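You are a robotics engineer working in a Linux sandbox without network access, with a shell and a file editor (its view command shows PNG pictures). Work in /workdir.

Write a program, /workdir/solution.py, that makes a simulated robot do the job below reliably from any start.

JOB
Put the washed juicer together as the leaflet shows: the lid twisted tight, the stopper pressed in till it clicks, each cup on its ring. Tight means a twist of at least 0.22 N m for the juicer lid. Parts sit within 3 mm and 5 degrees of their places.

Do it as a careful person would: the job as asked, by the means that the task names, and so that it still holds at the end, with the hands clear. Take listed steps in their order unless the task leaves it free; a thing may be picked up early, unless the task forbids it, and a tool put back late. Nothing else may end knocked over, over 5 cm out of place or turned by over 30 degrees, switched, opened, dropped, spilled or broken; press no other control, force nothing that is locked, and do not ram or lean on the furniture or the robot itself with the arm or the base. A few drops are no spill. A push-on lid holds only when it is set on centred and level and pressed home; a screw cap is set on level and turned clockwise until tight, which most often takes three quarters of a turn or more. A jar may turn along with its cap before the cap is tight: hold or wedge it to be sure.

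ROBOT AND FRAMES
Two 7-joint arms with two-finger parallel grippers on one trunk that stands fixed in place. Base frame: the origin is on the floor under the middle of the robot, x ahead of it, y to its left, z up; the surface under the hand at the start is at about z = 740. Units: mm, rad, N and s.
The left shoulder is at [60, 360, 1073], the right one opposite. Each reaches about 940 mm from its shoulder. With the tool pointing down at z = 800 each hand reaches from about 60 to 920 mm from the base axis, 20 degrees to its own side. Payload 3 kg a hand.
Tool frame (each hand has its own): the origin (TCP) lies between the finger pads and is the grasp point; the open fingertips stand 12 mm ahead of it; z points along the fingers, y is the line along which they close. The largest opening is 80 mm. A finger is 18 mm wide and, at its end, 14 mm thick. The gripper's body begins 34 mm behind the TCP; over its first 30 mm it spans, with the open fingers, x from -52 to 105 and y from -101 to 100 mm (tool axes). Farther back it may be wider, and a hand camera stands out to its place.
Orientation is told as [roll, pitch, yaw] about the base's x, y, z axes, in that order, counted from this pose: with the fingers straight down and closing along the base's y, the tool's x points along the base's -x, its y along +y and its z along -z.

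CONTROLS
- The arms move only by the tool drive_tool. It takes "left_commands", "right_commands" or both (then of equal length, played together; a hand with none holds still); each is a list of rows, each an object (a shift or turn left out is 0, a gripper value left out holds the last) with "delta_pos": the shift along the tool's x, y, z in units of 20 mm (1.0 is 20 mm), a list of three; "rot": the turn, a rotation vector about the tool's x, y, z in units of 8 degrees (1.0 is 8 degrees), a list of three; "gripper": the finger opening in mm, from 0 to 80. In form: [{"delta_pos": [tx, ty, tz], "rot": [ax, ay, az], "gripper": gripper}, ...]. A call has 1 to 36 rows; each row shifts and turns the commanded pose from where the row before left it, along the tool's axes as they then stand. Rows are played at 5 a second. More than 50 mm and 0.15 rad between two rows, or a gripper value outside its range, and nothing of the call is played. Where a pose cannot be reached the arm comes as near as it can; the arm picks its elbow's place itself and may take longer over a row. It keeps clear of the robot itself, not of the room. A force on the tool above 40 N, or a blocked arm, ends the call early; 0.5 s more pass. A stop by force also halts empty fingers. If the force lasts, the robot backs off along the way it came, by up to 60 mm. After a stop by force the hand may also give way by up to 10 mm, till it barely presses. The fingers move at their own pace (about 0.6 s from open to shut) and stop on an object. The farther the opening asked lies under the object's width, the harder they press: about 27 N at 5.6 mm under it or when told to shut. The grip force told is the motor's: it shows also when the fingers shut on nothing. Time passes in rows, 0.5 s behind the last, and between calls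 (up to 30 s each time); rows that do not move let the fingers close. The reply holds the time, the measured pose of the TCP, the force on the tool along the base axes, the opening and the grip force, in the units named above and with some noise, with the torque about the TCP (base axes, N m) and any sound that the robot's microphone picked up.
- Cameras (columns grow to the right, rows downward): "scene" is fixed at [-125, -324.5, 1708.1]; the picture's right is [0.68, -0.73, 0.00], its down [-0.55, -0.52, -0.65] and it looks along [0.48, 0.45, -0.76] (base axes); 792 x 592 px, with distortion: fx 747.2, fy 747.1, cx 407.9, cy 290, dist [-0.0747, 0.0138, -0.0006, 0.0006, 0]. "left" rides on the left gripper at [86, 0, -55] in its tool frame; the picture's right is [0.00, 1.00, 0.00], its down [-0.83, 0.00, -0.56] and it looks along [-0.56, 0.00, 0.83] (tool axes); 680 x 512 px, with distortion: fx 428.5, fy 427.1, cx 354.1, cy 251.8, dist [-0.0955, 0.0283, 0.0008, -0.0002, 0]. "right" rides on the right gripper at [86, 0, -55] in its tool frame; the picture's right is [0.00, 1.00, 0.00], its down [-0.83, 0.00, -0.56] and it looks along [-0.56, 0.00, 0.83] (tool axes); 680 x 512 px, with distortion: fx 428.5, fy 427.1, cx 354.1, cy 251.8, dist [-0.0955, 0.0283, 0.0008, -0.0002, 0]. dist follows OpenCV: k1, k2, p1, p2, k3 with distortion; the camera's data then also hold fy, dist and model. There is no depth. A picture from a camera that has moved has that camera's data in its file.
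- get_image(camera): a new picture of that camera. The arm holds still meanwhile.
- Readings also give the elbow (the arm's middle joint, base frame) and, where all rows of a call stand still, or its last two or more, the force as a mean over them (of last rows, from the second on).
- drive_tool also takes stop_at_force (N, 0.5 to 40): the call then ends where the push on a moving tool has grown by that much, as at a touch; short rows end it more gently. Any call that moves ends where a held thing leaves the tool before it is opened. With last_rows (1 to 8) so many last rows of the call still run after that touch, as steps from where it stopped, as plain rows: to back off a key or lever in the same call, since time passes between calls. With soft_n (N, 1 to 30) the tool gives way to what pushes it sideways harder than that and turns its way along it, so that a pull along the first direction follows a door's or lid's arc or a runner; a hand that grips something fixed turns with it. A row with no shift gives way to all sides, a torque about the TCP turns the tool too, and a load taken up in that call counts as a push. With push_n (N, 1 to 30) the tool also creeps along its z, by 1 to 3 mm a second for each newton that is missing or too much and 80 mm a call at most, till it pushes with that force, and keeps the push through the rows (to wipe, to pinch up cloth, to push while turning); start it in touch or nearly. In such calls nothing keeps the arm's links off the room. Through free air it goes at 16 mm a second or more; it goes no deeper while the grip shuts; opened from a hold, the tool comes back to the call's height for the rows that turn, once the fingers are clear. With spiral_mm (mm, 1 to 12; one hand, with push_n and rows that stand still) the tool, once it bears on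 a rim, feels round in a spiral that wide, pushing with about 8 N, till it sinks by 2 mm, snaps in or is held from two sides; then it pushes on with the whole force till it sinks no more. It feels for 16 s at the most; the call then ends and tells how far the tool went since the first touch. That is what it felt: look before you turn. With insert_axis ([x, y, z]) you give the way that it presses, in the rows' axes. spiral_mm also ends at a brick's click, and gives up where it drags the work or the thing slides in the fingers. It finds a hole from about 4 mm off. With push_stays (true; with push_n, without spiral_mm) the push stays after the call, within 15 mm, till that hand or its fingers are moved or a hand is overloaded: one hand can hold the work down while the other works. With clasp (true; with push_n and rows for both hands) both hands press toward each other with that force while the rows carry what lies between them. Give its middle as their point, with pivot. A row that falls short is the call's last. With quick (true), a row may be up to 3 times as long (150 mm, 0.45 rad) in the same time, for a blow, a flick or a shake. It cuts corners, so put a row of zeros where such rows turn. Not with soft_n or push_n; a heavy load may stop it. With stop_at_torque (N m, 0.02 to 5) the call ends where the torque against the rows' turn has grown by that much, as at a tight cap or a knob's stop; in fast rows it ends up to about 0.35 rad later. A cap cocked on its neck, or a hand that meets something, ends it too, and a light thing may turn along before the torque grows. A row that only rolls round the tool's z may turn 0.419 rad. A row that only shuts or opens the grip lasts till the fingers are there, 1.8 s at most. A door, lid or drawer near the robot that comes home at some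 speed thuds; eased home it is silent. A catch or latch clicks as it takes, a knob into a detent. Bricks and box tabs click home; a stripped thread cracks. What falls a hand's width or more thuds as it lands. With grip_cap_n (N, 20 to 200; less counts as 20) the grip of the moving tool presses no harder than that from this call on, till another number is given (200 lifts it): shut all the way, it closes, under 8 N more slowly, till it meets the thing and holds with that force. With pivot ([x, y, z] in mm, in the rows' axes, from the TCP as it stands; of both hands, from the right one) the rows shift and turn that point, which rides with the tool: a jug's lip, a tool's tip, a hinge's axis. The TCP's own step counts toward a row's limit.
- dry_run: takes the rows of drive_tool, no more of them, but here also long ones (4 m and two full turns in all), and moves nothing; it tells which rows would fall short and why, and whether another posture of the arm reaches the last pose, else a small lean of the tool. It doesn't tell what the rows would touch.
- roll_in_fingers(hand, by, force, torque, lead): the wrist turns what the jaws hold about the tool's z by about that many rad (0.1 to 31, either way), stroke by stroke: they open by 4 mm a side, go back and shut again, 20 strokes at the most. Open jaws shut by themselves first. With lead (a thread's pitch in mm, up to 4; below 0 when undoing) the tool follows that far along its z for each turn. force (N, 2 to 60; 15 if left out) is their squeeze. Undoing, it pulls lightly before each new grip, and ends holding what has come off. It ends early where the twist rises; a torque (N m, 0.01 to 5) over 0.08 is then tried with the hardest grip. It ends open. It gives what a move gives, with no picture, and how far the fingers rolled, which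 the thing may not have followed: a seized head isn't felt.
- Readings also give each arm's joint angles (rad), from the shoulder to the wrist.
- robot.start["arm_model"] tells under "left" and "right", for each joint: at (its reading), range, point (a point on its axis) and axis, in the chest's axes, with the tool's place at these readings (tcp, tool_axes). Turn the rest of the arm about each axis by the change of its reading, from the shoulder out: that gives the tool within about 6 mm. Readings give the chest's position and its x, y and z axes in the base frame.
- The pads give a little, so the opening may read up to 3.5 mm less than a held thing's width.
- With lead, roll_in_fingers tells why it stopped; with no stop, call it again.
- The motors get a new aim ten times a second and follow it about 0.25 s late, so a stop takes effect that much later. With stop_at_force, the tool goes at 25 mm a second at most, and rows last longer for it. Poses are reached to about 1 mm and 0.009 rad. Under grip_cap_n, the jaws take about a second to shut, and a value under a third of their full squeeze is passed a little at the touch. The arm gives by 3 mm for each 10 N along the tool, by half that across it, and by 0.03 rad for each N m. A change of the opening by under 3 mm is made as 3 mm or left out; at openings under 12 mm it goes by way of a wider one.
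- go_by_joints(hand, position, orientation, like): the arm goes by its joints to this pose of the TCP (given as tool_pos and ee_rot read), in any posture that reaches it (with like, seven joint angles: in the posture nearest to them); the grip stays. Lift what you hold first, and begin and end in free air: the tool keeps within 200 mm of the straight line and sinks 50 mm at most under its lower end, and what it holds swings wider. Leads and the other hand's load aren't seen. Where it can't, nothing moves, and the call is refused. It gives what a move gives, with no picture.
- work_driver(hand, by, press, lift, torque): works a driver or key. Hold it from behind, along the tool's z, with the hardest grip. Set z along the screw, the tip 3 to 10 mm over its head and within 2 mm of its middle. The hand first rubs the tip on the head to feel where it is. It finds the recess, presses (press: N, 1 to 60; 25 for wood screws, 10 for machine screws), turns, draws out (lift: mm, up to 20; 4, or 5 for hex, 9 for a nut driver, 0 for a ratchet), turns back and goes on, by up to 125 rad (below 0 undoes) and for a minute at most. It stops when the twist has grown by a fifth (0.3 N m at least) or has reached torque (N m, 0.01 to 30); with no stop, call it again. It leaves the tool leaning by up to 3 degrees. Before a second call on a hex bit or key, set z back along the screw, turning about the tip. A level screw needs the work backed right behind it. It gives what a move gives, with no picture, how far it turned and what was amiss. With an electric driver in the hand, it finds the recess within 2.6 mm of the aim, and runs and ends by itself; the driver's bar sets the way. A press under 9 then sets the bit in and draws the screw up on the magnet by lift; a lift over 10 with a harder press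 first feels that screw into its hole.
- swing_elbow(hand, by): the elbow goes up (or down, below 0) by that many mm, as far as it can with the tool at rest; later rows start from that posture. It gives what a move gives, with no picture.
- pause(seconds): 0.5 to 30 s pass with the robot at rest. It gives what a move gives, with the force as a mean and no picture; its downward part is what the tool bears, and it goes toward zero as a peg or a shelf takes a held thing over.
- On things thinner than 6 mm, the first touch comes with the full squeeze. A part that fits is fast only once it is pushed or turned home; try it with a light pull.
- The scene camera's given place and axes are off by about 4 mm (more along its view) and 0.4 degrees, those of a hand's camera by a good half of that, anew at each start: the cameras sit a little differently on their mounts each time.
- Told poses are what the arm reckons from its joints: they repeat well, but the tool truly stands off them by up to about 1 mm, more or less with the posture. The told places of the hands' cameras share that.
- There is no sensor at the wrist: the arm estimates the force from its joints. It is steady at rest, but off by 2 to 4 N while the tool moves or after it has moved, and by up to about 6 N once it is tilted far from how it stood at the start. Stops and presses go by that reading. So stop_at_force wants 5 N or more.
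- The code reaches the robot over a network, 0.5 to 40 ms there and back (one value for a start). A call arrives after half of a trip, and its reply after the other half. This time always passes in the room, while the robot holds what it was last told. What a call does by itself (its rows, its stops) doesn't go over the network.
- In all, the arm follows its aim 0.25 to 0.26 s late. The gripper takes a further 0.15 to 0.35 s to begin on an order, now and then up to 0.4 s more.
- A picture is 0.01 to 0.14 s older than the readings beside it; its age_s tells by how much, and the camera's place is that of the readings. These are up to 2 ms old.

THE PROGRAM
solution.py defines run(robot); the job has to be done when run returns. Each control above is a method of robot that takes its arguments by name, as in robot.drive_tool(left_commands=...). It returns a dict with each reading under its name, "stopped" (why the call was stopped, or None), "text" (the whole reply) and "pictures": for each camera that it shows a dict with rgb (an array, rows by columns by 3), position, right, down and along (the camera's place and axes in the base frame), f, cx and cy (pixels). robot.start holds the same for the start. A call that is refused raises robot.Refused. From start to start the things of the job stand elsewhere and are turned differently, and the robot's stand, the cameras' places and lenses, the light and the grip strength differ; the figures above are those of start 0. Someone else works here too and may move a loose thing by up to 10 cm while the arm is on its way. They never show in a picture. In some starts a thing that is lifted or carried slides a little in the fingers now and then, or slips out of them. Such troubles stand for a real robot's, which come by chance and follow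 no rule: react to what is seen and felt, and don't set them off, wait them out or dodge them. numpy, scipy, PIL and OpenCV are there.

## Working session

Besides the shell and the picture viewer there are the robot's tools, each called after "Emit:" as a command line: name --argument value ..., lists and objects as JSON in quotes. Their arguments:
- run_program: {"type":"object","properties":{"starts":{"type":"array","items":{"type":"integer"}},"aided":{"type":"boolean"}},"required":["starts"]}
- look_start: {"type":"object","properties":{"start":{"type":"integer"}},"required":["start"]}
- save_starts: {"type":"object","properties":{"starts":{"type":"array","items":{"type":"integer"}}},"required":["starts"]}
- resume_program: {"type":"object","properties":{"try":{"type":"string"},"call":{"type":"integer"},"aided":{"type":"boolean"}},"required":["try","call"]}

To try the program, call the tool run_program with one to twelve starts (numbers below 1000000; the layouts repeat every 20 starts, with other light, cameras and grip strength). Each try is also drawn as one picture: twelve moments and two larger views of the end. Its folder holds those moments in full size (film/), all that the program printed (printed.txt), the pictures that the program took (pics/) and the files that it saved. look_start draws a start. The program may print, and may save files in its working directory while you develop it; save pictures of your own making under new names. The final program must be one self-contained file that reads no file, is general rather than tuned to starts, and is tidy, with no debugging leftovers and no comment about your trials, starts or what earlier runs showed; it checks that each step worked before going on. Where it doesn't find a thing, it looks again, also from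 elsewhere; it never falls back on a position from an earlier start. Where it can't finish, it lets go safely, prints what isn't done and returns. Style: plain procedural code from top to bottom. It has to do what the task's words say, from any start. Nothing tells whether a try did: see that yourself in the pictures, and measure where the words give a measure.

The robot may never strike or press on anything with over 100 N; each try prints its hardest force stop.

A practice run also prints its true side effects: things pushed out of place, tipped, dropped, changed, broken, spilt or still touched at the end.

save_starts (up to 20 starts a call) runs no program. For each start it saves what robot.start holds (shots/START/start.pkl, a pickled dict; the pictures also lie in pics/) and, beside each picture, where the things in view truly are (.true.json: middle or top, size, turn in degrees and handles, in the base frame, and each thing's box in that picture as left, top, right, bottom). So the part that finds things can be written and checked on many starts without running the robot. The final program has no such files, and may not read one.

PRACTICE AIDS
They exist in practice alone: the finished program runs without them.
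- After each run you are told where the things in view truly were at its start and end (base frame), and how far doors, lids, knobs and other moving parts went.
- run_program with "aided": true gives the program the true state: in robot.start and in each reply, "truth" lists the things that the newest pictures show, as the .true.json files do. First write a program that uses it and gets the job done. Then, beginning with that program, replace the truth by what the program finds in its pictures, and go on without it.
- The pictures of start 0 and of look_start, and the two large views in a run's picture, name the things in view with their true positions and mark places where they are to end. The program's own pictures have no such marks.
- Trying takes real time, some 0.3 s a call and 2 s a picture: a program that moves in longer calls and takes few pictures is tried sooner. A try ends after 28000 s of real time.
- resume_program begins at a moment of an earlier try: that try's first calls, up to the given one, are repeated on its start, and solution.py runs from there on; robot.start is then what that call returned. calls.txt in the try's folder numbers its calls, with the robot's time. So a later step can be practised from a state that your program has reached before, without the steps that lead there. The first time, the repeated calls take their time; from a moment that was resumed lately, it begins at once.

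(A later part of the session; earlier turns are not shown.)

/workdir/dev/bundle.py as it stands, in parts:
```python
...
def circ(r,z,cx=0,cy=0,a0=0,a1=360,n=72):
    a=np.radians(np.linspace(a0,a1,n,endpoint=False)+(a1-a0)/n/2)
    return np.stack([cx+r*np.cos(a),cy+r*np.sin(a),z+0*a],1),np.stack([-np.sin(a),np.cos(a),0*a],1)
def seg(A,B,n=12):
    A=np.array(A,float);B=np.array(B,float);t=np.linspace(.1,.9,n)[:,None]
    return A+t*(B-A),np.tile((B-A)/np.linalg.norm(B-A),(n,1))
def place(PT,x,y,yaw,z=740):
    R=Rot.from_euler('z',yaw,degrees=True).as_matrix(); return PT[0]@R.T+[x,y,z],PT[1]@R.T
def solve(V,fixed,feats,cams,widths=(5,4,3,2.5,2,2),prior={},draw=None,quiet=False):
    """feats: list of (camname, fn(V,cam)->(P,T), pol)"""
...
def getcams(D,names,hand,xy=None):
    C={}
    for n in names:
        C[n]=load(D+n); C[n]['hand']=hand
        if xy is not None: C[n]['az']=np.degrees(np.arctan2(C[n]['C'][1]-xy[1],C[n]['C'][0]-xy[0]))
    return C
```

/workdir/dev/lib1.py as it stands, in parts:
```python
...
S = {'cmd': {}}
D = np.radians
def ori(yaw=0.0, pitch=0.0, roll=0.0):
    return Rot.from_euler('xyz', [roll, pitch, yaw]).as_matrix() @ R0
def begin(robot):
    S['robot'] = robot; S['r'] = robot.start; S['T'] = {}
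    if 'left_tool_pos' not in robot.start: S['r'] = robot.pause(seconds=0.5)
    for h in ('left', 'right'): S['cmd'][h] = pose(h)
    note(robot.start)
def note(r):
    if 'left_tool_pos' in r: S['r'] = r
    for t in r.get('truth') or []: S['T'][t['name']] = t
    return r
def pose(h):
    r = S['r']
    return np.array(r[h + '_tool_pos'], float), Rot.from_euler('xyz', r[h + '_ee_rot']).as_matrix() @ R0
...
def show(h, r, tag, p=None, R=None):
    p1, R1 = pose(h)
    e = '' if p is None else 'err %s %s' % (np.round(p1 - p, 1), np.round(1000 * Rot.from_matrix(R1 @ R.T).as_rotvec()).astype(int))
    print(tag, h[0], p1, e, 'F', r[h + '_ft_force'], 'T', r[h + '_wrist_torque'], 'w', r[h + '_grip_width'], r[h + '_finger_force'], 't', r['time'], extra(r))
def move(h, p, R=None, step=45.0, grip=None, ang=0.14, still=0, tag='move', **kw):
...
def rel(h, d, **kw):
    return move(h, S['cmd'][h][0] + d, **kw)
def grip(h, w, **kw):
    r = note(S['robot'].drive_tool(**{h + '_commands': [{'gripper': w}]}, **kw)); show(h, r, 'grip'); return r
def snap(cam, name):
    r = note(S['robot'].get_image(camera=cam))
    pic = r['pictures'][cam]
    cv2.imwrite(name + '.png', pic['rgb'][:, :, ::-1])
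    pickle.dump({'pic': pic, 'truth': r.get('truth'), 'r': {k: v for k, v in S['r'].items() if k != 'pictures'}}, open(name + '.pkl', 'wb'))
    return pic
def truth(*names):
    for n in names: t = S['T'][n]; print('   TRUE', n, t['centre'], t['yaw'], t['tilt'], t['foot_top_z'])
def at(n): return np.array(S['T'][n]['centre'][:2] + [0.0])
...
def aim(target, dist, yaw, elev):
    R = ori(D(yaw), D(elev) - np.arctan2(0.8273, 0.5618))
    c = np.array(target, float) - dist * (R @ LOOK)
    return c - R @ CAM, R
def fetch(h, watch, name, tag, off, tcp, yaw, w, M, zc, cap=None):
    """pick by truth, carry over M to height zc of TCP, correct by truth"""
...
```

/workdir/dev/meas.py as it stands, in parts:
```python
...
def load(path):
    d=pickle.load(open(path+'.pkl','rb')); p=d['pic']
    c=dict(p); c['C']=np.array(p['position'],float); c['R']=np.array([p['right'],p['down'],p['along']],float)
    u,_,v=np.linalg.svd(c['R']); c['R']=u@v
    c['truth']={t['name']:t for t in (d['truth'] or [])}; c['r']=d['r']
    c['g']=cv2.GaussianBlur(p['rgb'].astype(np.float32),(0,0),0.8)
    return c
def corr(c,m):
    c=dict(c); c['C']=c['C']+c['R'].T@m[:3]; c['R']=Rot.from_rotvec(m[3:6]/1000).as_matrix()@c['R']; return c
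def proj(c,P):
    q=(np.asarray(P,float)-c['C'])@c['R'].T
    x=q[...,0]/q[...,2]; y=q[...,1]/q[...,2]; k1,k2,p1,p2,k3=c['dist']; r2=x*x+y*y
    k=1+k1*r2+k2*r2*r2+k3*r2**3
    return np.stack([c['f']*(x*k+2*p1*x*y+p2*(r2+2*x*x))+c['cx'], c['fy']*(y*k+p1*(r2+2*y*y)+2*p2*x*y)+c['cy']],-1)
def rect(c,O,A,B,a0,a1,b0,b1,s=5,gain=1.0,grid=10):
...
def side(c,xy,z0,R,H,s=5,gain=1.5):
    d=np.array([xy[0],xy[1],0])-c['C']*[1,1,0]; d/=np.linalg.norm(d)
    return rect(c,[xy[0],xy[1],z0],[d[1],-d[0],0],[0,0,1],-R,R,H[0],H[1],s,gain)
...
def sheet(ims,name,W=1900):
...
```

View /workdir/pics/a.png

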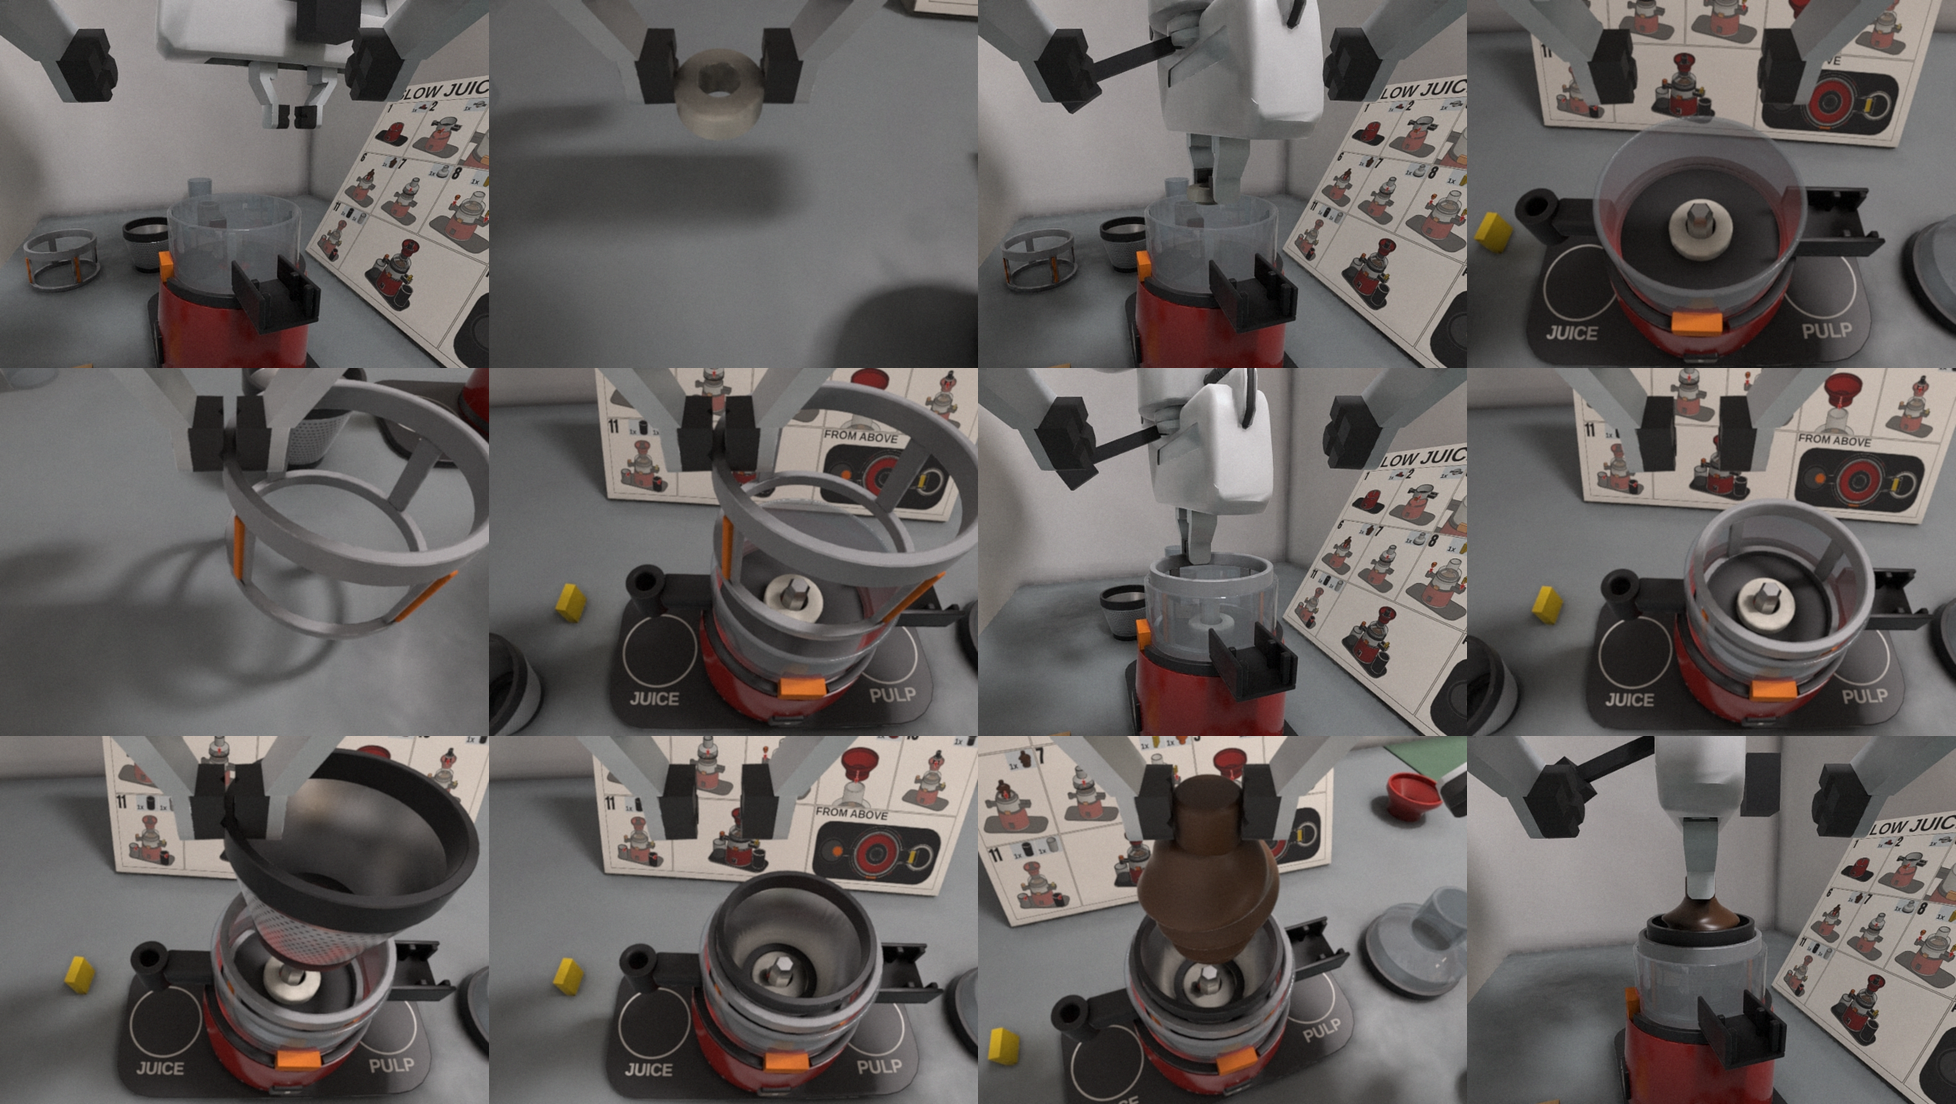

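```bash
cd /workdir; cat > dev/e5.py <<'E'
def spin(h, deg, n, tag='spin', **kw):
    r = note(S['robot'].drive_tool(**{h + '_commands': [{'rot': [0, 0, deg / n / 8]}] * n}, **kw))
    S['cmd'][h] = (pose(h)[0], S['cmd'][h][1] @ Rot.from_rotvec([0, 0, D(deg)]).as_matrix() if not r['stopped'] else pose(h)[1])
    show(h, r, tag + ' yaw %.1f' % np.degrees(r[h + '_ee_rot'][2])); return r
def run(robot):
    begin(robot)
    M = np.array([520.2, 150.3, 0])
    S['cmd']['left'] = (pose('left')[0], ori(D(-20)))
    for i in range(16):
        spin('left', 4, 3, push_n=5)
        if pose('left')[0][2] < 928: break
    snap('right', 'aug_f'); truth('juicer auger')
    rel('left', -Z * 20, step=5, stop_at_force=8); snap('right', 'aug_g'); truth('juicer auger')
    grip('left', 40); rel('left', Z * 70, step=15); snap('left', 'aug_h'); truth('juicer auger', 'juice strainer')
    move('left', [450, 380, 1020], ori())
    move('right', [450, -100, 1020], ori())
    move('left', *aim(M + Z * 920, 260, -70, 15))
    snap('right', 'x')
    fetch('right', 'left', 'juicer lid', 'lid', 0, 95 - 14, 30, 70, M, 1025)
    rel('right', -Z * 85, step=5, stop_at_force=6); snap('left', 'lid_e'); truth('juicer lid')
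    for i in range(8):
        r = spin('right', 15, 3, push_n=6, stop_at_torque=0.5)
        if i % 2: snap('left', 'lid_f%d' % i); truth('juicer lid', 'juicer bowl')
        if r['stopped']: break
    snap('left', 'lid_g'); truth('juicer lid', 'juicer bowl', 'juicer motor')
E
cat dev/lib1.py dev/e5.py > solution.py
```

```text
(no output)
```

Emit:
resume_program --try "006_start0" --call 136 --aided true

```text
start 0: the program ran to its end; ended at 183 s after 44 calls; force stops 0; side effects: ju lid is still touched; picture: runs/007_start0/film.png
truly, at the start (base frame, mm): juicer motor middle [520.0, 150.0, 803.0], turned -90.0 degrees; juicer bowl middle [694.0, 478.0, 765.0], turned -77.0 degrees; shaft seal middle [557.0, 485.0, 746.0], turned 69.0 degrees; sweeper cage middle [352.0, 377.0, 767.0], turned 120.0 degrees; juice strainer middle [473.0, 375.0, 772.0], turned 1.0 degrees; juicer auger middle [301.0, 121.0, 777.0], turned 107.0 degrees; feed hopper middle [742.0, -275.0, 762.0], turned 156.0 degrees; food pusher middle [378.0, -80.0, 784.0], turned -86.0 degrees; pulp gate middle [559.0, 338.0, 756.0], turned -96.0 degrees; juice cup middle [608.0, 638.0, 778.0], turned -71.0 degrees; pulp cup middle [446.0, -225.0, 778.0], turned 95.0 degrees; juicer lid middle [516.0, -89.0, 787.0], turned 98.0 degrees; spout stopper middle [348.0, -168.0, 752.0], turned -92.0 degrees; juicer leaflet middle [787.0, 120.0, 873.0], turned -95.0 degrees; stopper block middle [385.0, 150.0, 749.0], turned -90.0 degrees
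truly, at the end (base frame, mm): juicer motor middle [520.0, 150.0, 803.0], turned -90.0 degrees; juicer bowl middle [516.0, 152.0, 860.0], turned -93.0 degrees; sweeper cage middle [520.0, 149.0, 866.0], turned 117.0 degrees; juice strainer middle [521.0, 150.0, 871.0], turned -1.0 degrees; juicer auger middle [519.0, 150.0, 885.0], turned 90.0 degrees; feed hopper middle [742.0, -275.0, 762.0], turned 156.0 degrees; food pusher middle [378.0, -80.0, 784.0], turned -86.0 degrees; juice cup middle [608.0, 638.0, 778.0], turned -71.0 degrees; pulp cup middle [446.0, -225.0, 778.0], turned 95.0 degrees; juicer lid middle [520.0, 149.0, 924.0], turned -23.0 degrees; spout stopper middle [348.0, -168.0, 752.0], turned -92.0 degrees; stopper block middle [385.0, 150.0, 749.0], turned -90.0 degrees; juicer leaflet middle [787.0, 120.0, 873.0], turned -95.0 degrees
98.0 0 [780.0, 876.0]
move r [ 515.5  -89.4 1044.2] err [-0.5 -0.4 -0.8] [ 0 -4  0] F [0.5, 0.7, -4.0] T [-0.07, -0.14, 0.03] w 49.0 27.4 t 166.9 
move r [ 519.6  149.8 1045.1] err [-0.6 -0.5  0.1] [ 1 -5  0] F [0.6, 0.2, -1.8] T [-0.11, 0.19, -0.03] w 49.0 26.9 t 168.6 
move r [ 519.8  150.1 1024.6] err [-0.4 -0.2 -0.4] [ 1 -5  0] F [0.9, 1.5, -1.0] T [-0.3, 0.02, 0.01] w 49.0 27.0 t 169.4 
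   TRUE juicer lid [521.0, 150.0, 992.0] 98.0 0 [944.0, 1040.0]
move r [ 518.6  150.7 1025.1] err [-0.8  0.1  0.1] [ 1 -5  0] F [1.4, 0.2, -2.0] T [-0.12, 0.09, -0.06] w 49.0 27.1 t 170.1 
   TRUE juicer lid [520.0, 150.0, 992.0] 98.0 0 [944.0, 1040.0]
move r [519.4 150.4 959.4] err [-0.  -0.2 19.4] [ 4 -3  0] F [1.2, 0.1, -0.6] T [-0.09, 0.12, 0.13] w 49.0 27.0 t 173.7 stopped in row 15 (right hand): the force on the tool changed by as much as was asked; the commanded pose now lies on the row's line, as far along as the tool got
   TRUE juicer lid [521.0, 150.0, 927.0] 97.0 0 [879.0, 974.0]
spin yaw 15.1 r [519.3 150.5 959. ]  F [-0.7, -0.5, 3.5] T [-0.16, 0.09, 0.07] w 49.0 27.1 t 174.9 
spin yaw -0.1 r [519.2 150.5 958.9]  F [3.5, 0.6, 3.6] T [-0.24, 0.16, 0.12] w 49.0 26.8 t 176.0 
   TRUE juicer lid [520.0, 150.0, 926.0] 67.0 0 [878.0, 973.0]
   TRUE juicer bowl [517.0, 153.0, 860.0] -92.0 0 [835.0, 885.0]
spin yaw -14.8 r [519.3 150.7 958.5]  F [1.0, -0.9, 4.1] T [-0.19, 0.06, 0.11] w 49.0 27.9 t 177.2 
spin yaw -30.1 r [518.9 151.  958. ]  F [0.3, -1.5, 4.0] T [-0.15, 0.12, 0.02] w 49.0 27.6 t 178.3 
   TRUE juicer lid [520.0, 150.0, 925.0] 37.0 0 [878.0, 973.0]
   TRUE juicer bowl [517.0, 153.0, 860.0] -93.0 0 [835.0, 885.0]
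spin yaw -44.8 r [519.  151.1 957.7]  F [2.5, 1.8, 2.7] T [-0.18, 0.15, -0.04] w 49.0 26.5 t 179.5 
spin yaw -60.0 r [519.3 151.1 957.1]  F [2.9, 0.9, 3.7] T [-0.18, 0.17, -0.06] w 49.0 27.0 t 180.6 
   TRUE juicer lid [520.0, 150.0, 925.0] 8.0 0 [877.0, 972.0]
   TRUE juicer bowl [517.0, 153.0, 860.0] -93.0 0 [835.0, 885.0]
spin yaw -75.0 r [519.3 151.1 956.8]  F [3.5, -0.3, 3.3] T [-0.06, 0.18, 0.17] w 49.0 27.0 t 181.8 
spin yaw -90.0 r [519.4 150.8 956.3]  F [-0.1, -2.2, 4.6] T [-0.07, 0.16, 0.09] w 49.0 26.9 t 182.9 
   TRUE juicer lid [520.0, 149.0, 924.0] -23.0 0 [876.0, 971.0]
   TRUE juicer bowl [516.0, 152.0, 860.0] -93.0 0 [835.0, 885.0]
   TRUE juicer lid [520.0, 149.0, 924.0] -23.0 0 [876.0, 971.0]
   TRUE juicer bowl [516.0, 152.0, 860.0] -93.0 0 [835.0, 885.0]
   TRUE juicer motor [520.0, 150.0, 803.0] -90.0 0 [740.0, 866.0]
```

```bash
cd /workdir; d=$(ls -d runs/* | tail -1); echo $d; grep -v '^move.* t [0-9.]* $' $d/printed.txt | cut -c1-290
```

```text
runs/007_start0
spin yaw -24.0 l [521.5 150.3 933.3]  F [-3.7, 1.1, 3.0] T [-0.31, 0.05, -0.12] w 21.4 26.9 t 142.7 
spin yaw -27.8 l [521.2 150.2 932.4]  F [-2.1, 0.1, -0.1] T [-0.25, -0.11, -0.17] w 21.4 26.9 t 143.8 
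spin yaw -31.9 l [521.2 150.1 929.4]  F [-1.8, -0.1, 0.8] T [-0.09, 0.06, -0.23] w 21.4 27.2 t 145.0 
spin yaw -35.8 l [521.2 150.4 927.5]  F [-1.3, -0.6, 0.0] T [-0.03, -0.08, -0.11] w 21.4 26.9 t 146.1 
   TRUE juicer auger [521.0, 151.0, 893.0] 91.0 1 [855.0, 930.0]
move l [521.6 150.1 920. ] err [ 0.4 -0.3 12.5] [-4 -2  5] F [-0.3, 0.0, -0.1] T [-0.02, 0.25, -0.17] w 21.4 27.5 t 147.3 stopped in row 3 (left hand): the force on the tool changed by as much as was asked; the commanded pose now lies on the row's line, as far along as the tool got
   TRUE juicer auger [521.0, 150.0, 885.0] 91.0 1 [848.0, 923.0]
grip l [520.5 151.  920. ]  F [-0.2, 0.6, 0.1] T [0.04, -0.04, 0.1] w 40.3 0.0 t 148.5 
   TRUE juicer auger [520.0, 151.0, 885.0] 91.0 0 [848.0, 922.0]
   TRUE juice strainer [521.0, 150.0, 871.0] 0.0 0 [839.0, 903.0]
   TRUE juicer lid [516.0, -89.0, 787.0] 98.0 0 [740.0, 835.0]
grip r [515.9 -89.3 820.5]  F [1.3, 1.1, -0.9] T [-0.24, 0.11, 0.04] w 49.0 26.7 t 164.2 
   TRUE juicer lid [517.0, -90.0, 828.0] 98.0 0 [780.0, 876.0]
   TRUE juicer lid [521.0, 150.0, 992.0] 98.0 0 [944.0, 1040.0]
   TRUE juicer lid [520.0, 150.0, 992.0] 98.0 0 [944.0, 1040.0]
move r [519.4 150.4 959.4] err [-0.  -0.2 19.4] [ 4 -3  0] F [1.2, 0.1, -0.6] T [-0.09, 0.12, 0.13] w 49.0 27.0 t 173.7 stopped in row 15 (right hand): the force on the tool changed by as much as was asked; the commanded pose now lies on the row's line, as far along as the tool got
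   TRUE juicer lid [521.0, 150.0, 927.0] 97.0 0 [879.0, 974.0]
spin yaw 15.1 r [519.3 150.5 959. ]  F [-0.7, -0.5, 3.5] T [-0.16, 0.09, 0.07] w 49.0 27.1 t 174.9 
spin yaw -0.1 r [519.2 150.5 958.9]  F [3.5, 0.6, 3.6] T [-0.24, 0.16, 0.12] w 49.0 26.8 t 176.0 
   TRUE juicer lid [520.0, 150.0, 926.0] 67.0 0 [878.0, 973.0]
   TRUE juicer bowl [517.0, 153.0, 860.0] -92.0 0 [835.0, 885.0]
spin yaw -14.8 r [519.3 150.7 958.5]  F [1.0, -0.9, 4.1] T [-0.19, 0.06, 0.11] w 49.0 27.9 t 177.2 
spin yaw -30.1 r [518.9 151.  958. ]  F [0.3, -1.5, 4.0] T [-0.15, 0.12, 0.02] w 49.0 27.6 t 178.3 
   TRUE juicer lid [520.0, 150.0, 925.0] 37.0 0 [878.0, 973.0]
   TRUE juicer bowl [517.0, 153.0, 860.0] -93.0 0 [835.0, 885.0]
spin yaw -44.8 r [519.  151.1 957.7]  F [2.5, 1.8, 2.7] T [-0.18, 0.15, -0.04] w 49.0 26.5 t 179.5 
spin yaw -60.0 r [519.3 151.1 957.1]  F [2.9, 0.9, 3.7] T [-0.18, 0.17, -0.06] w 49.0 27.0 t 180.6 
   TRUE juicer lid [520.0, 150.0, 925.0] 8.0 0 [877.0, 972.0]
   TRUE juicer bowl [517.0, 153.0, 860.0] -93.0 0 [835.0, 885.0]
spin yaw -75.0 r [519.3 151.1 956.8]  F [3.5, -0.3, 3.3] T [-0.06, 0.18, 0.17] w 49.0 27.0 t 181.8 
spin yaw -90.0 r [519.4 150.8 956.3]  F [-0.1, -2.2, 4.6] T [-0.07, 0.16, 0.09] w 49.0 26.9 t 182.9 
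   TRUE juicer lid [520.0, 149.0, 924.0] -23.0 0 [876.0, 971.0]
   TRUE juicer bowl [516.0, 152.0, 860.0] -93.0 0 [835.0, 885.0]
   TRUE juicer lid [520.0, 149.0, 924.0] -23.0 0 [876.0, 971.0]
   TRUE juicer bowl [516.0, 152.0, 860.0] -93.0 0 [835.0, 885.0]
   TRUE juicer motor [520.0, 150.0, 803.0] -90.0 0 [740.0, 866.0]
```

```bash
cd /workdir/dev; cat > m4.py <<'E'
from bundle import *
cams=getcams('/workdir/runs/004_start0/',['motor_0','motor_1','motor_2','motor_3'],'l')
cams.update(getcams('/workdir/runs/005_start0/',['ml_0','ml_1','ml_2'],'l'))
cams.update(getcams('/workdir/runs/005_start0/',['mr_0','mr_1','mr_2','mr_3'],'r'))
V={h+'%d'%i:0. for i in range(6) for h in 'lr'}; V.update(l0=-1,l1=2)
V.update(mx=520,my=150.3,ma=-90,ringd=100,ringr=32.5,pz=6,hx=5,hz=126)
F=[]
def ring(V,c,s):
    P,T=place(circ(V['ringr'],V['pz'],s*V['ringd'],0,0,360,90),V['mx'],V['my'],V['ma']); 
    k=('vis',s)
    if k not in c0[id_(c)]:
        t=np.linspace(0,1,100)[:,None,None]; Q=P+t*(c['C']-P)
        hid=((np.hypot(Q[...,0]-520,Q[...,1]-150)<63)&(Q[...,2]<845)).any(0); uv=proj(c,P)
        c0[id_(c)][k]=~hid&~((uv[:,1]>350)&((uv[:,0]<215)|(uv[:,0]>505)))
    m=c0[id_(c)][k]; return P[m],T[m]
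import collections; c0=collections.defaultdict(dict); id_=lambda c:id(c['rgb'])
for n in cams:
    for s in (-1,1):
        if len(ring(V,cams[n],s)[0]): F.append((n,lambda V,c,s=s:ring(V,c,s),2))
    for k in range(6):
        a,b=np.radians([60*k,60*k+60])
        F.append((n,lambda V,c,a=a,b=b:place(seg([V['hx']*np.cos(a),V['hx']*np.sin(a),V['hz']],[V['hx']*np.cos(b),V['hx']*np.sin(b),V['hz']],7),V['mx'],V['my'],V['ma']),0))
ims=[]
V=solve(V,['hz','pz'],F,cams,widths=(10,8,6,4,3,2.5,2,2),prior={h+str(i):[2,2,2,4,4,4][i] for i in range(6) for h in 'lr'},draw=ims)
pickle.dump({k:V[k] for k in V if k[0] in 'lr' and len(k)==2},open('mount0.pkl','wb'))
E
python3 m4.py
cat > m5.py <<'E'
from bundle import *
D='/workdir/runs/004_start0/'
Mt=pickle.load(open('mount0.pkl','rb')); ml=np.array([Mt['l%d'%i] for i in range(6)])
L=lambda n,D=D:corr(load(D+n),ml)
a=np.radians(-77); ex=np.array([np.cos(a),np.sin(a),0]); ey=np.array([-np.sin(a),np.cos(a),0]); O=np.array([697.6,476.3,740]); Z=np.array([0,0,1.])
ims=[]
for c in (L('bowl_0'),L('bowl_a','/workdir/runs/005_start0/'),L('bowl_3')):
    ims.append(rect(c,O+Z*26,ex,ey,45,100,-25,25,s=7,gain=2.2,grid=5))
for c in (L('bowl_0'),L('bowl_2'),L('bowl_1')):
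    ims.append(rect(c,O+Z*29,ex,ey,-105,-70,-15,15,s=7,gain=2.2,grid=5))
ims.append(rect(L('bowl_1'),O-ey*17,ex,Z,45,100,-5,35,s=7,gain=2.2,grid=5))
ims.append(rect(L('bowl_3'),O-ey*17,ex,Z,45,100,-5,35,s=7,gain=2.2,grid=5))
ims.append(rect(L('bowl_1'),O-ey*56,ex,Z,-20,20,-5,35,s=7,gain=2.2,grid=5))
ims.append(rect(L('bowl_3'),O-ey*56,ex,Z,-20,20,-5,35,s=7,gain=2.2,grid=5))
c=L('seal_1'); ims.append(side(c,(612,533),740,25,(-20,30),s=7))
sheet(ims,'a')
E
python3 m5.py
```

```text
rms 0.4 med 0.16 l0=-1.70 r0=-1.80 l1=1.75 r1=0.87 l2=0.32 r2=-0.22 l3=0.11 r3=0.03 l4=-2.06 r4=-4.03 l5=0.74 r5=0.05 mx=519.42 my=151.10 ma=-89.69 ringd=100.57 ringr=32.63 hx=5.03
```

View /workdir/pics/a.png

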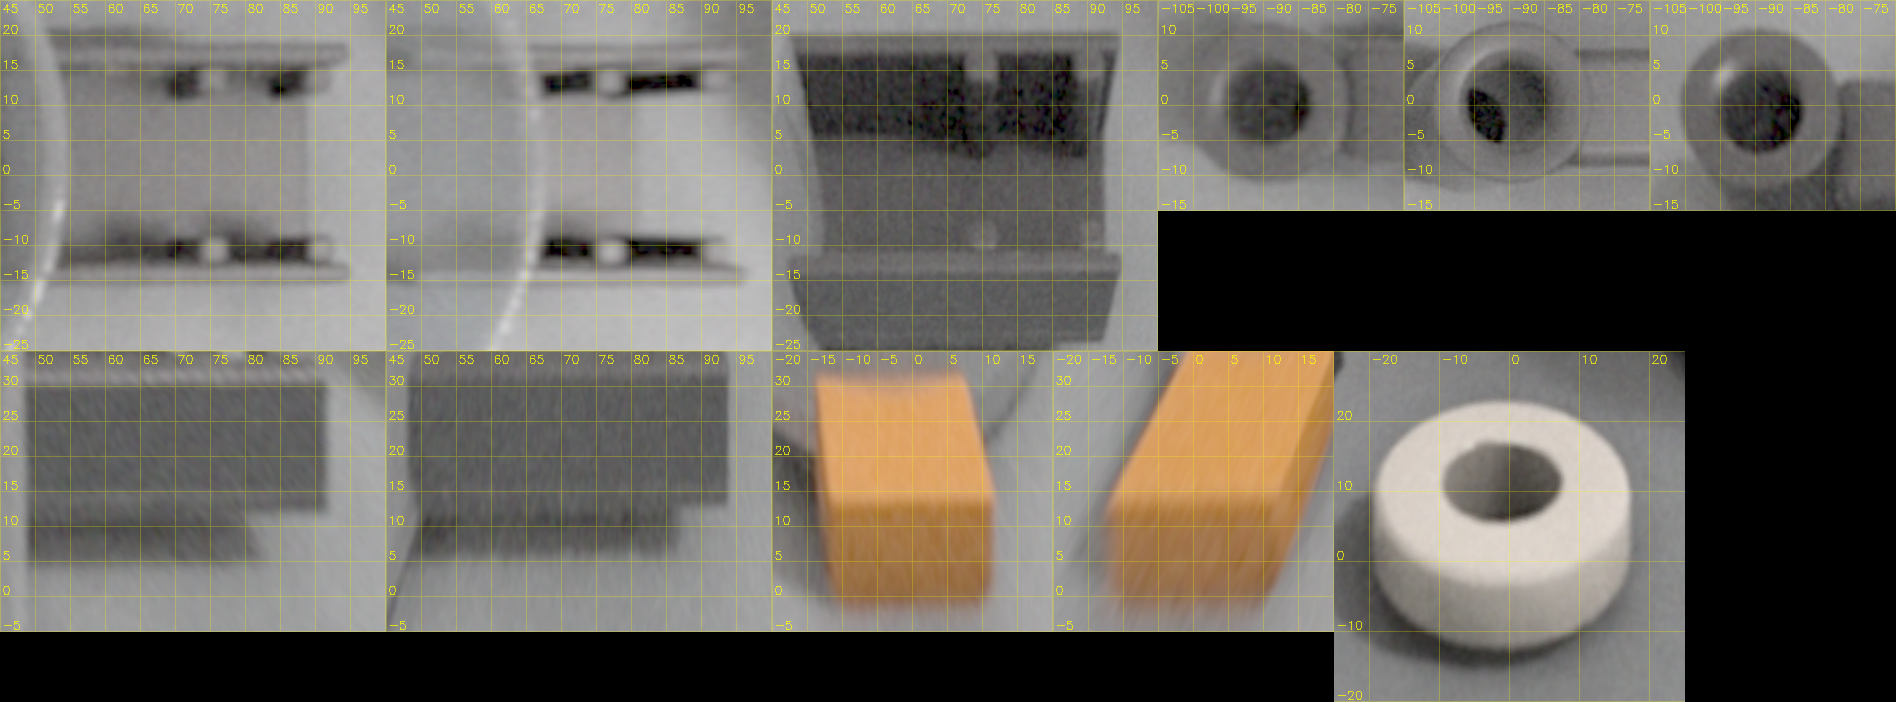

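```bash
cd /workdir; cat >> dev/lib1.py <<'E'
def spin(h, deg, n, tag='spin', still=0, **kw):
    r = note(S['robot'].drive_tool(**{h + '_commands': [{'rot': [0, 0, deg / n / 8]}] * n + [{}] * still}, **kw))
    S['cmd'][h] = (pose(h)[0], S['cmd'][h][1] @ Rot.from_rotvec([0, 0, D(deg)]).as_matrix() if not r['stopped'] else pose(h)[1])
    show(h, r, tag + ' yaw %.1f' % np.degrees(r[h + '_ee_rot'][2])); return r
def az(d): return np.array([np.cos(D(d)), np.sin(D(d)), 0])
E
cat > dev/e6.py <<'E'
def run(robot):
    begin(robot)
    M = np.array([520.0, 150.0, 0])
    grip('right', 62)
    move('right', pose('right')[0], ori(D(70)), ang=0.4)
    grip('right', 0)
    t0 = None
    for i in range(14):
        r = spin('right', 10, 3, push_n=5, stop_at_torque=0.4)
        if r['stopped']: break
    snap('left', 'lid_h'); truth('juicer lid', 'juicer bowl', 'juicer motor')
    for i in range(3):
        r = spin('right', 1.5, 1, still=2)
    snap('left', 'lid_i'); truth('juicer lid', 'juicer bowl', 'juicer motor')
    grip('right', 70); rel('right', Z * 80); snap('right', 'lid_j'); truth('juicer lid', 'juicer bowl', 'juicer motor')
    move('right', [450, -150, 1050], ori())
    by = S['T']['juicer bowl']['yaw']
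    # gate with the left hand
    move('left', [540, 340, 1020], ori(D(-96), D(-20)), grip=45)
    G = at('pulp gate')
    move('left', G + Z * 830); snap('left', 'gate_a'); truth('pulp gate')
    G = at('pulp gate'); gy = S['T']['pulp gate']['yaw']
    move('left', G + Z * 800, ori(D(gy), D(-20)))
    move('left', G + Z * 777, step=10); grip('left', 0); rel('left', Z * 40, step=15); snap('left', 'gate_b'); truth('pulp gate')
    # set it down again, nearer, for the right hand
    move('left', [560, 338, 900]); move('left', [400, 280, 1000]); move('left', [390, 40, 900]); move('left', [390, 40, 790]); rel('left', -Z * 16, step=4, stop_at_force=6); grip('left', 45); rel('left', Z * 60); snap('left', 'gate_c'); truth('pulp gate')
    move('left', [380, 200, 1050]); move('left', [450, 380, 1050], ori())
    G = at('pulp gate'); gy = S['T']['pulp gate']['yaw'] + 180
    move('right', G + Z * 1000, ori(D(gy), D(-20)), grip=45)
    move('right', G + Z * 800); move('right', G + Z * 777, step=10); grip('right', 0); rel('right', Z * 140, step=30)
    T = M + 82.5 * az(by)
    move('right', T + Z * 920, ori(D(by + 180), D(-20))); snap('right', 'gate_d'); truth('pulp gate')
    rel('right', T - at('pulp gate')); snap('right', 'gate_e'); truth('pulp gate')
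    rel('right', -Z * 45, step=5, stop_at_force=6); snap('right', 'gate_f'); truth('pulp gate', 'juicer bowl')
    grip('right', 40); rel('right', Z * 40); snap('right', 'gate_g'); truth('pulp gate', 'juicer bowl')
    rel('right', [-30, -80, 60])
    # stopper: right hand brings it, left takes it
    G = at('spout stopper')
    move('right', G + Z * 950, ori(D(0)), grip=45); move('right', G + Z * 820); snap('right', 'stop_a'); truth('spout stopper'); G = at('spout stopper')
    move('right', G + Z * 790); move('right', G + Z * 766, step=10); grip('right', 0); rel('right', Z * 140)
    move('right', [385, 50, 900]); move('right', [385, 50, 780]); rel('right', -Z * 17, step=4, stop_at_force=6); grip('right', 45); rel('right', Z * 60); snap('right', 'stop_b'); truth('spout stopper')
    move('right', [400, -150, 1000])
    move('left', [380, 200, 1050], ori(D(-60), D(-20)), grip=45)
    G = at('spout stopper')
    move('left', G + Z * 1000); move('left', G + Z * 790); move('left', G + Z * 767, step=10); grip('left', 0); rel('left', Z * 100); snap('left', 'stop_c'); truth('spout stopper')
    T = M - 90 * az(by)
    move('left', [380, 280, 920], ori(D(by), D(-20))); move('left', T + Z * 905); snap('left', 'stop_d'); truth('spout stopper')
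    rel('left', T - at('spout stopper')); snap('left', 'stop_e'); truth('spout stopper')
    rel('left', -Z * 30, step=4, stop_at_force=6); snap('left', 'stop_f'); truth('spout stopper', 'juicer bowl')
    for i in range(8):
        r = rel('left', -Z * 1.5, still=2, tag='press'); snap('left', 'stop_g%d' % i); truth('spout stopper', 'juicer bowl')
        if r['left_ft_force'][2] > 30 or 'click' in r['text']: break
E
cat dev/lib1.py dev/e6.py > solution.py; tail -1 runs/007_start0/calls.txt
```

```text
180 183.0 s get_image
```

Emit:
resume_program --try "007_start0" --call 180 --aided true

```text
start 0: the program ran to its end; ended at 291 s after 96 calls; force stops 6, the hardest at 55 N; side effects: none; picture: runs/008_start0/film.png
truly, at the start (base frame, mm): juicer motor middle [520.0, 150.0, 803.0], turned -90.0 degrees; juicer bowl middle [694.0, 478.0, 765.0], turned -77.0 degrees; shaft seal middle [557.0, 485.0, 746.0], turned 69.0 degrees; sweeper cage middle [352.0, 377.0, 767.0], turned 120.0 degrees; juice strainer middle [473.0, 375.0, 772.0], turned 1.0 degrees; juicer auger middle [301.0, 121.0, 777.0], turned 107.0 degrees; feed hopper middle [742.0, -275.0, 762.0], turned 156.0 degrees; food pusher middle [378.0, -80.0, 784.0], turned -86.0 degrees; pulp gate middle [559.0, 338.0, 756.0], turned -96.0 degrees; juice cup middle [608.0, 638.0, 778.0], turned -71.0 degrees; pulp cup middle [446.0, -225.0, 778.0], turned 95.0 degrees; juicer lid middle [516.0, -89.0, 787.0], turned 98.0 degrees; spout stopper middle [348.0, -168.0, 752.0], turned -92.0 degrees; juicer leaflet middle [787.0, 120.0, 873.0], turned -95.0 degrees; stopper block middle [385.0, 150.0, 749.0], turned -90.0 degrees
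truly, at the end (base frame, mm): juicer motor middle [520.0, 150.0, 803.0], turned -90.0 degrees; juicer bowl middle [516.0, 152.0, 860.0], turned -93.0 degrees; sweeper cage middle [520.0, 149.0, 866.0], turned 117.0 degrees; juice strainer middle [521.0, 150.0, 871.0], turned -1.0 degrees; juicer auger middle [520.0, 150.0, 885.0], turned 90.0 degrees; feed hopper middle [742.0, -275.0, 762.0], turned 156.0 degrees; food pusher middle [376.0, -101.0, 784.0], turned -85.0 degrees; pulp gate middle [389.0, 21.0, 745.0], turned -96.0 degrees; juice cup middle [608.0, 638.0, 778.0], turned -71.0 degrees; pulp cup middle [446.0, -225.0, 778.0], turned 95.0 degrees; juicer lid middle [520.0, 149.0, 922.0], turned -83.0 degrees; spout stopper middle [348.0, -168.0, 752.0], turned -92.0 degrees; stopper block middle [385.0, 150.0, 749.0], turned -90.0 degrees
e commanded pose now lies on the row's line, as far along as the tool got
   TRUE spout stopper [348.0, -168.0, 752.0] -92.0 0 [740.0, 764.0]
   TRUE juicer bowl [516.0, 152.0, 860.0] -93.0 0 [835.0, 885.0]
press l [ 642.8  574.3 1004.3] err [-0.1  0.1  0.4] [2 0 0] F [-0.2, 1.2, 1.6] T [0.09, 0.08, -0.09] w 0.0 0.0 t 282.4 stops so far: 6, the hardest at 55 N
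   TRUE spout stopper [348.0, -168.0, 752.0] -92.0 0 [740.0, 764.0]
   TRUE juicer bowl [516.0, 152.0, 860.0] -93.0 0 [835.0, 885.0]
press l [ 642.7  574.3 1002.9] err [-0.2  0.1  0.5] [2 0 0] F [-0.5, 1.3, 1.8] T [0.05, -0.06, -0.24] w 0.0 0.1 t 283.5 stops so far: 6, the hardest at 55 N
   TRUE spout stopper [348.0, -168.0, 752.0] -92.0 0 [740.0, 764.0]
   TRUE juicer bowl [516.0, 152.0, 860.0] -93.0 0 [835.0, 885.0]
press l [ 642.9  574.5 1001.5] err [0.  0.3 0.6] [1 0 0] F [-0.8, 1.0, 2.1] T [0.02, -0.05, -0.19] w 0.0 0.1 t 284.7 stops so far: 6, the hardest at 55 N
   TRUE spout stopper [348.0, -168.0, 752.0] -92.0 0 [740.0, 764.0]
   TRUE juicer bowl [516.0, 152.0, 860.0] -93.0 0 [835.0, 885.0]
press l [642.8 574.2 999.4] err [-0.1  0.   0. ] [1 0 0] F [-0.2, 1.2, 2.5] T [-0.03, 0.03, -0.2] w 0.0 0.1 t 285.9 stops so far: 6, the hardest at 55 N
   TRUE spout stopper [348.0, -168.0, 752.0] -92.0 0 [740.0, 764.0]
   TRUE juicer bowl [516.0, 152.0, 860.0] -93.0 0 [835.0, 885.0]
press l [643.  574.2 998.5] err [0.1 0.  0.6] [1 0 0] F [-0.2, 1.4, 2.7] T [0.11, -0.03, -0.1] w 0.0 0.0 t 287.1 stops so far: 6, the hardest at 55 N
   TRUE spout stopper [348.0, -168.0, 752.0] -92.0 0 [740.0, 764.0]
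   TRUE juicer bowl [516.0, 152.0, 860.0] -93.0 0 [835.0, 885.0]
press l [642.8 574.2 996.7] err [-0.1  0.   0.3] [1 0 0] F [-0.3, 1.4, 2.5] T [-0.03, 0.02, 0.01] w 0.0 0.0 t 288.2 stops so far: 6, the hardest at 55 N
   TRUE spout stopper [348.0, -168.0, 752.0] -92.0 0 [740.0, 764.0]
   TRUE juicer bowl [516.0, 152.0, 860.0] -93.0 0 [835.0, 885.0]
press l [642.8 574.3 995.4] err [-0.1  0.1  0.5] [1 0 0] F [-0.2, 1.4, 2.8] T [0.01, 0.02, -0.09] w 0.0 0.0 t 289.4 stops so far: 6, the hardest at 55 N
   TRUE spout stopper [348.0, -168.0, 752.0] -92.0 0 [740.0, 764.0]
   TRUE juicer bowl [516.0, 152.0, 860.0] -93.0 0 [835.0, 885.0]
press l [642.8 574.4 993.7] err [-0.1  0.2  0.3] [1 0 0] F [-0.2, 1.2, 2.3] T [-0.06, 0.0, -0.11] w 0.0 0.1 t 290.6 stops so far: 6, the hardest at 55 N
   TRUE spout stopper [348.0, -168.0, 752.0] -92.0 0 [740.0, 764.0]
   TRUE juicer bowl [516.0, 152.0, 860.0] -93.0 0 [835.0, 885.0]
```

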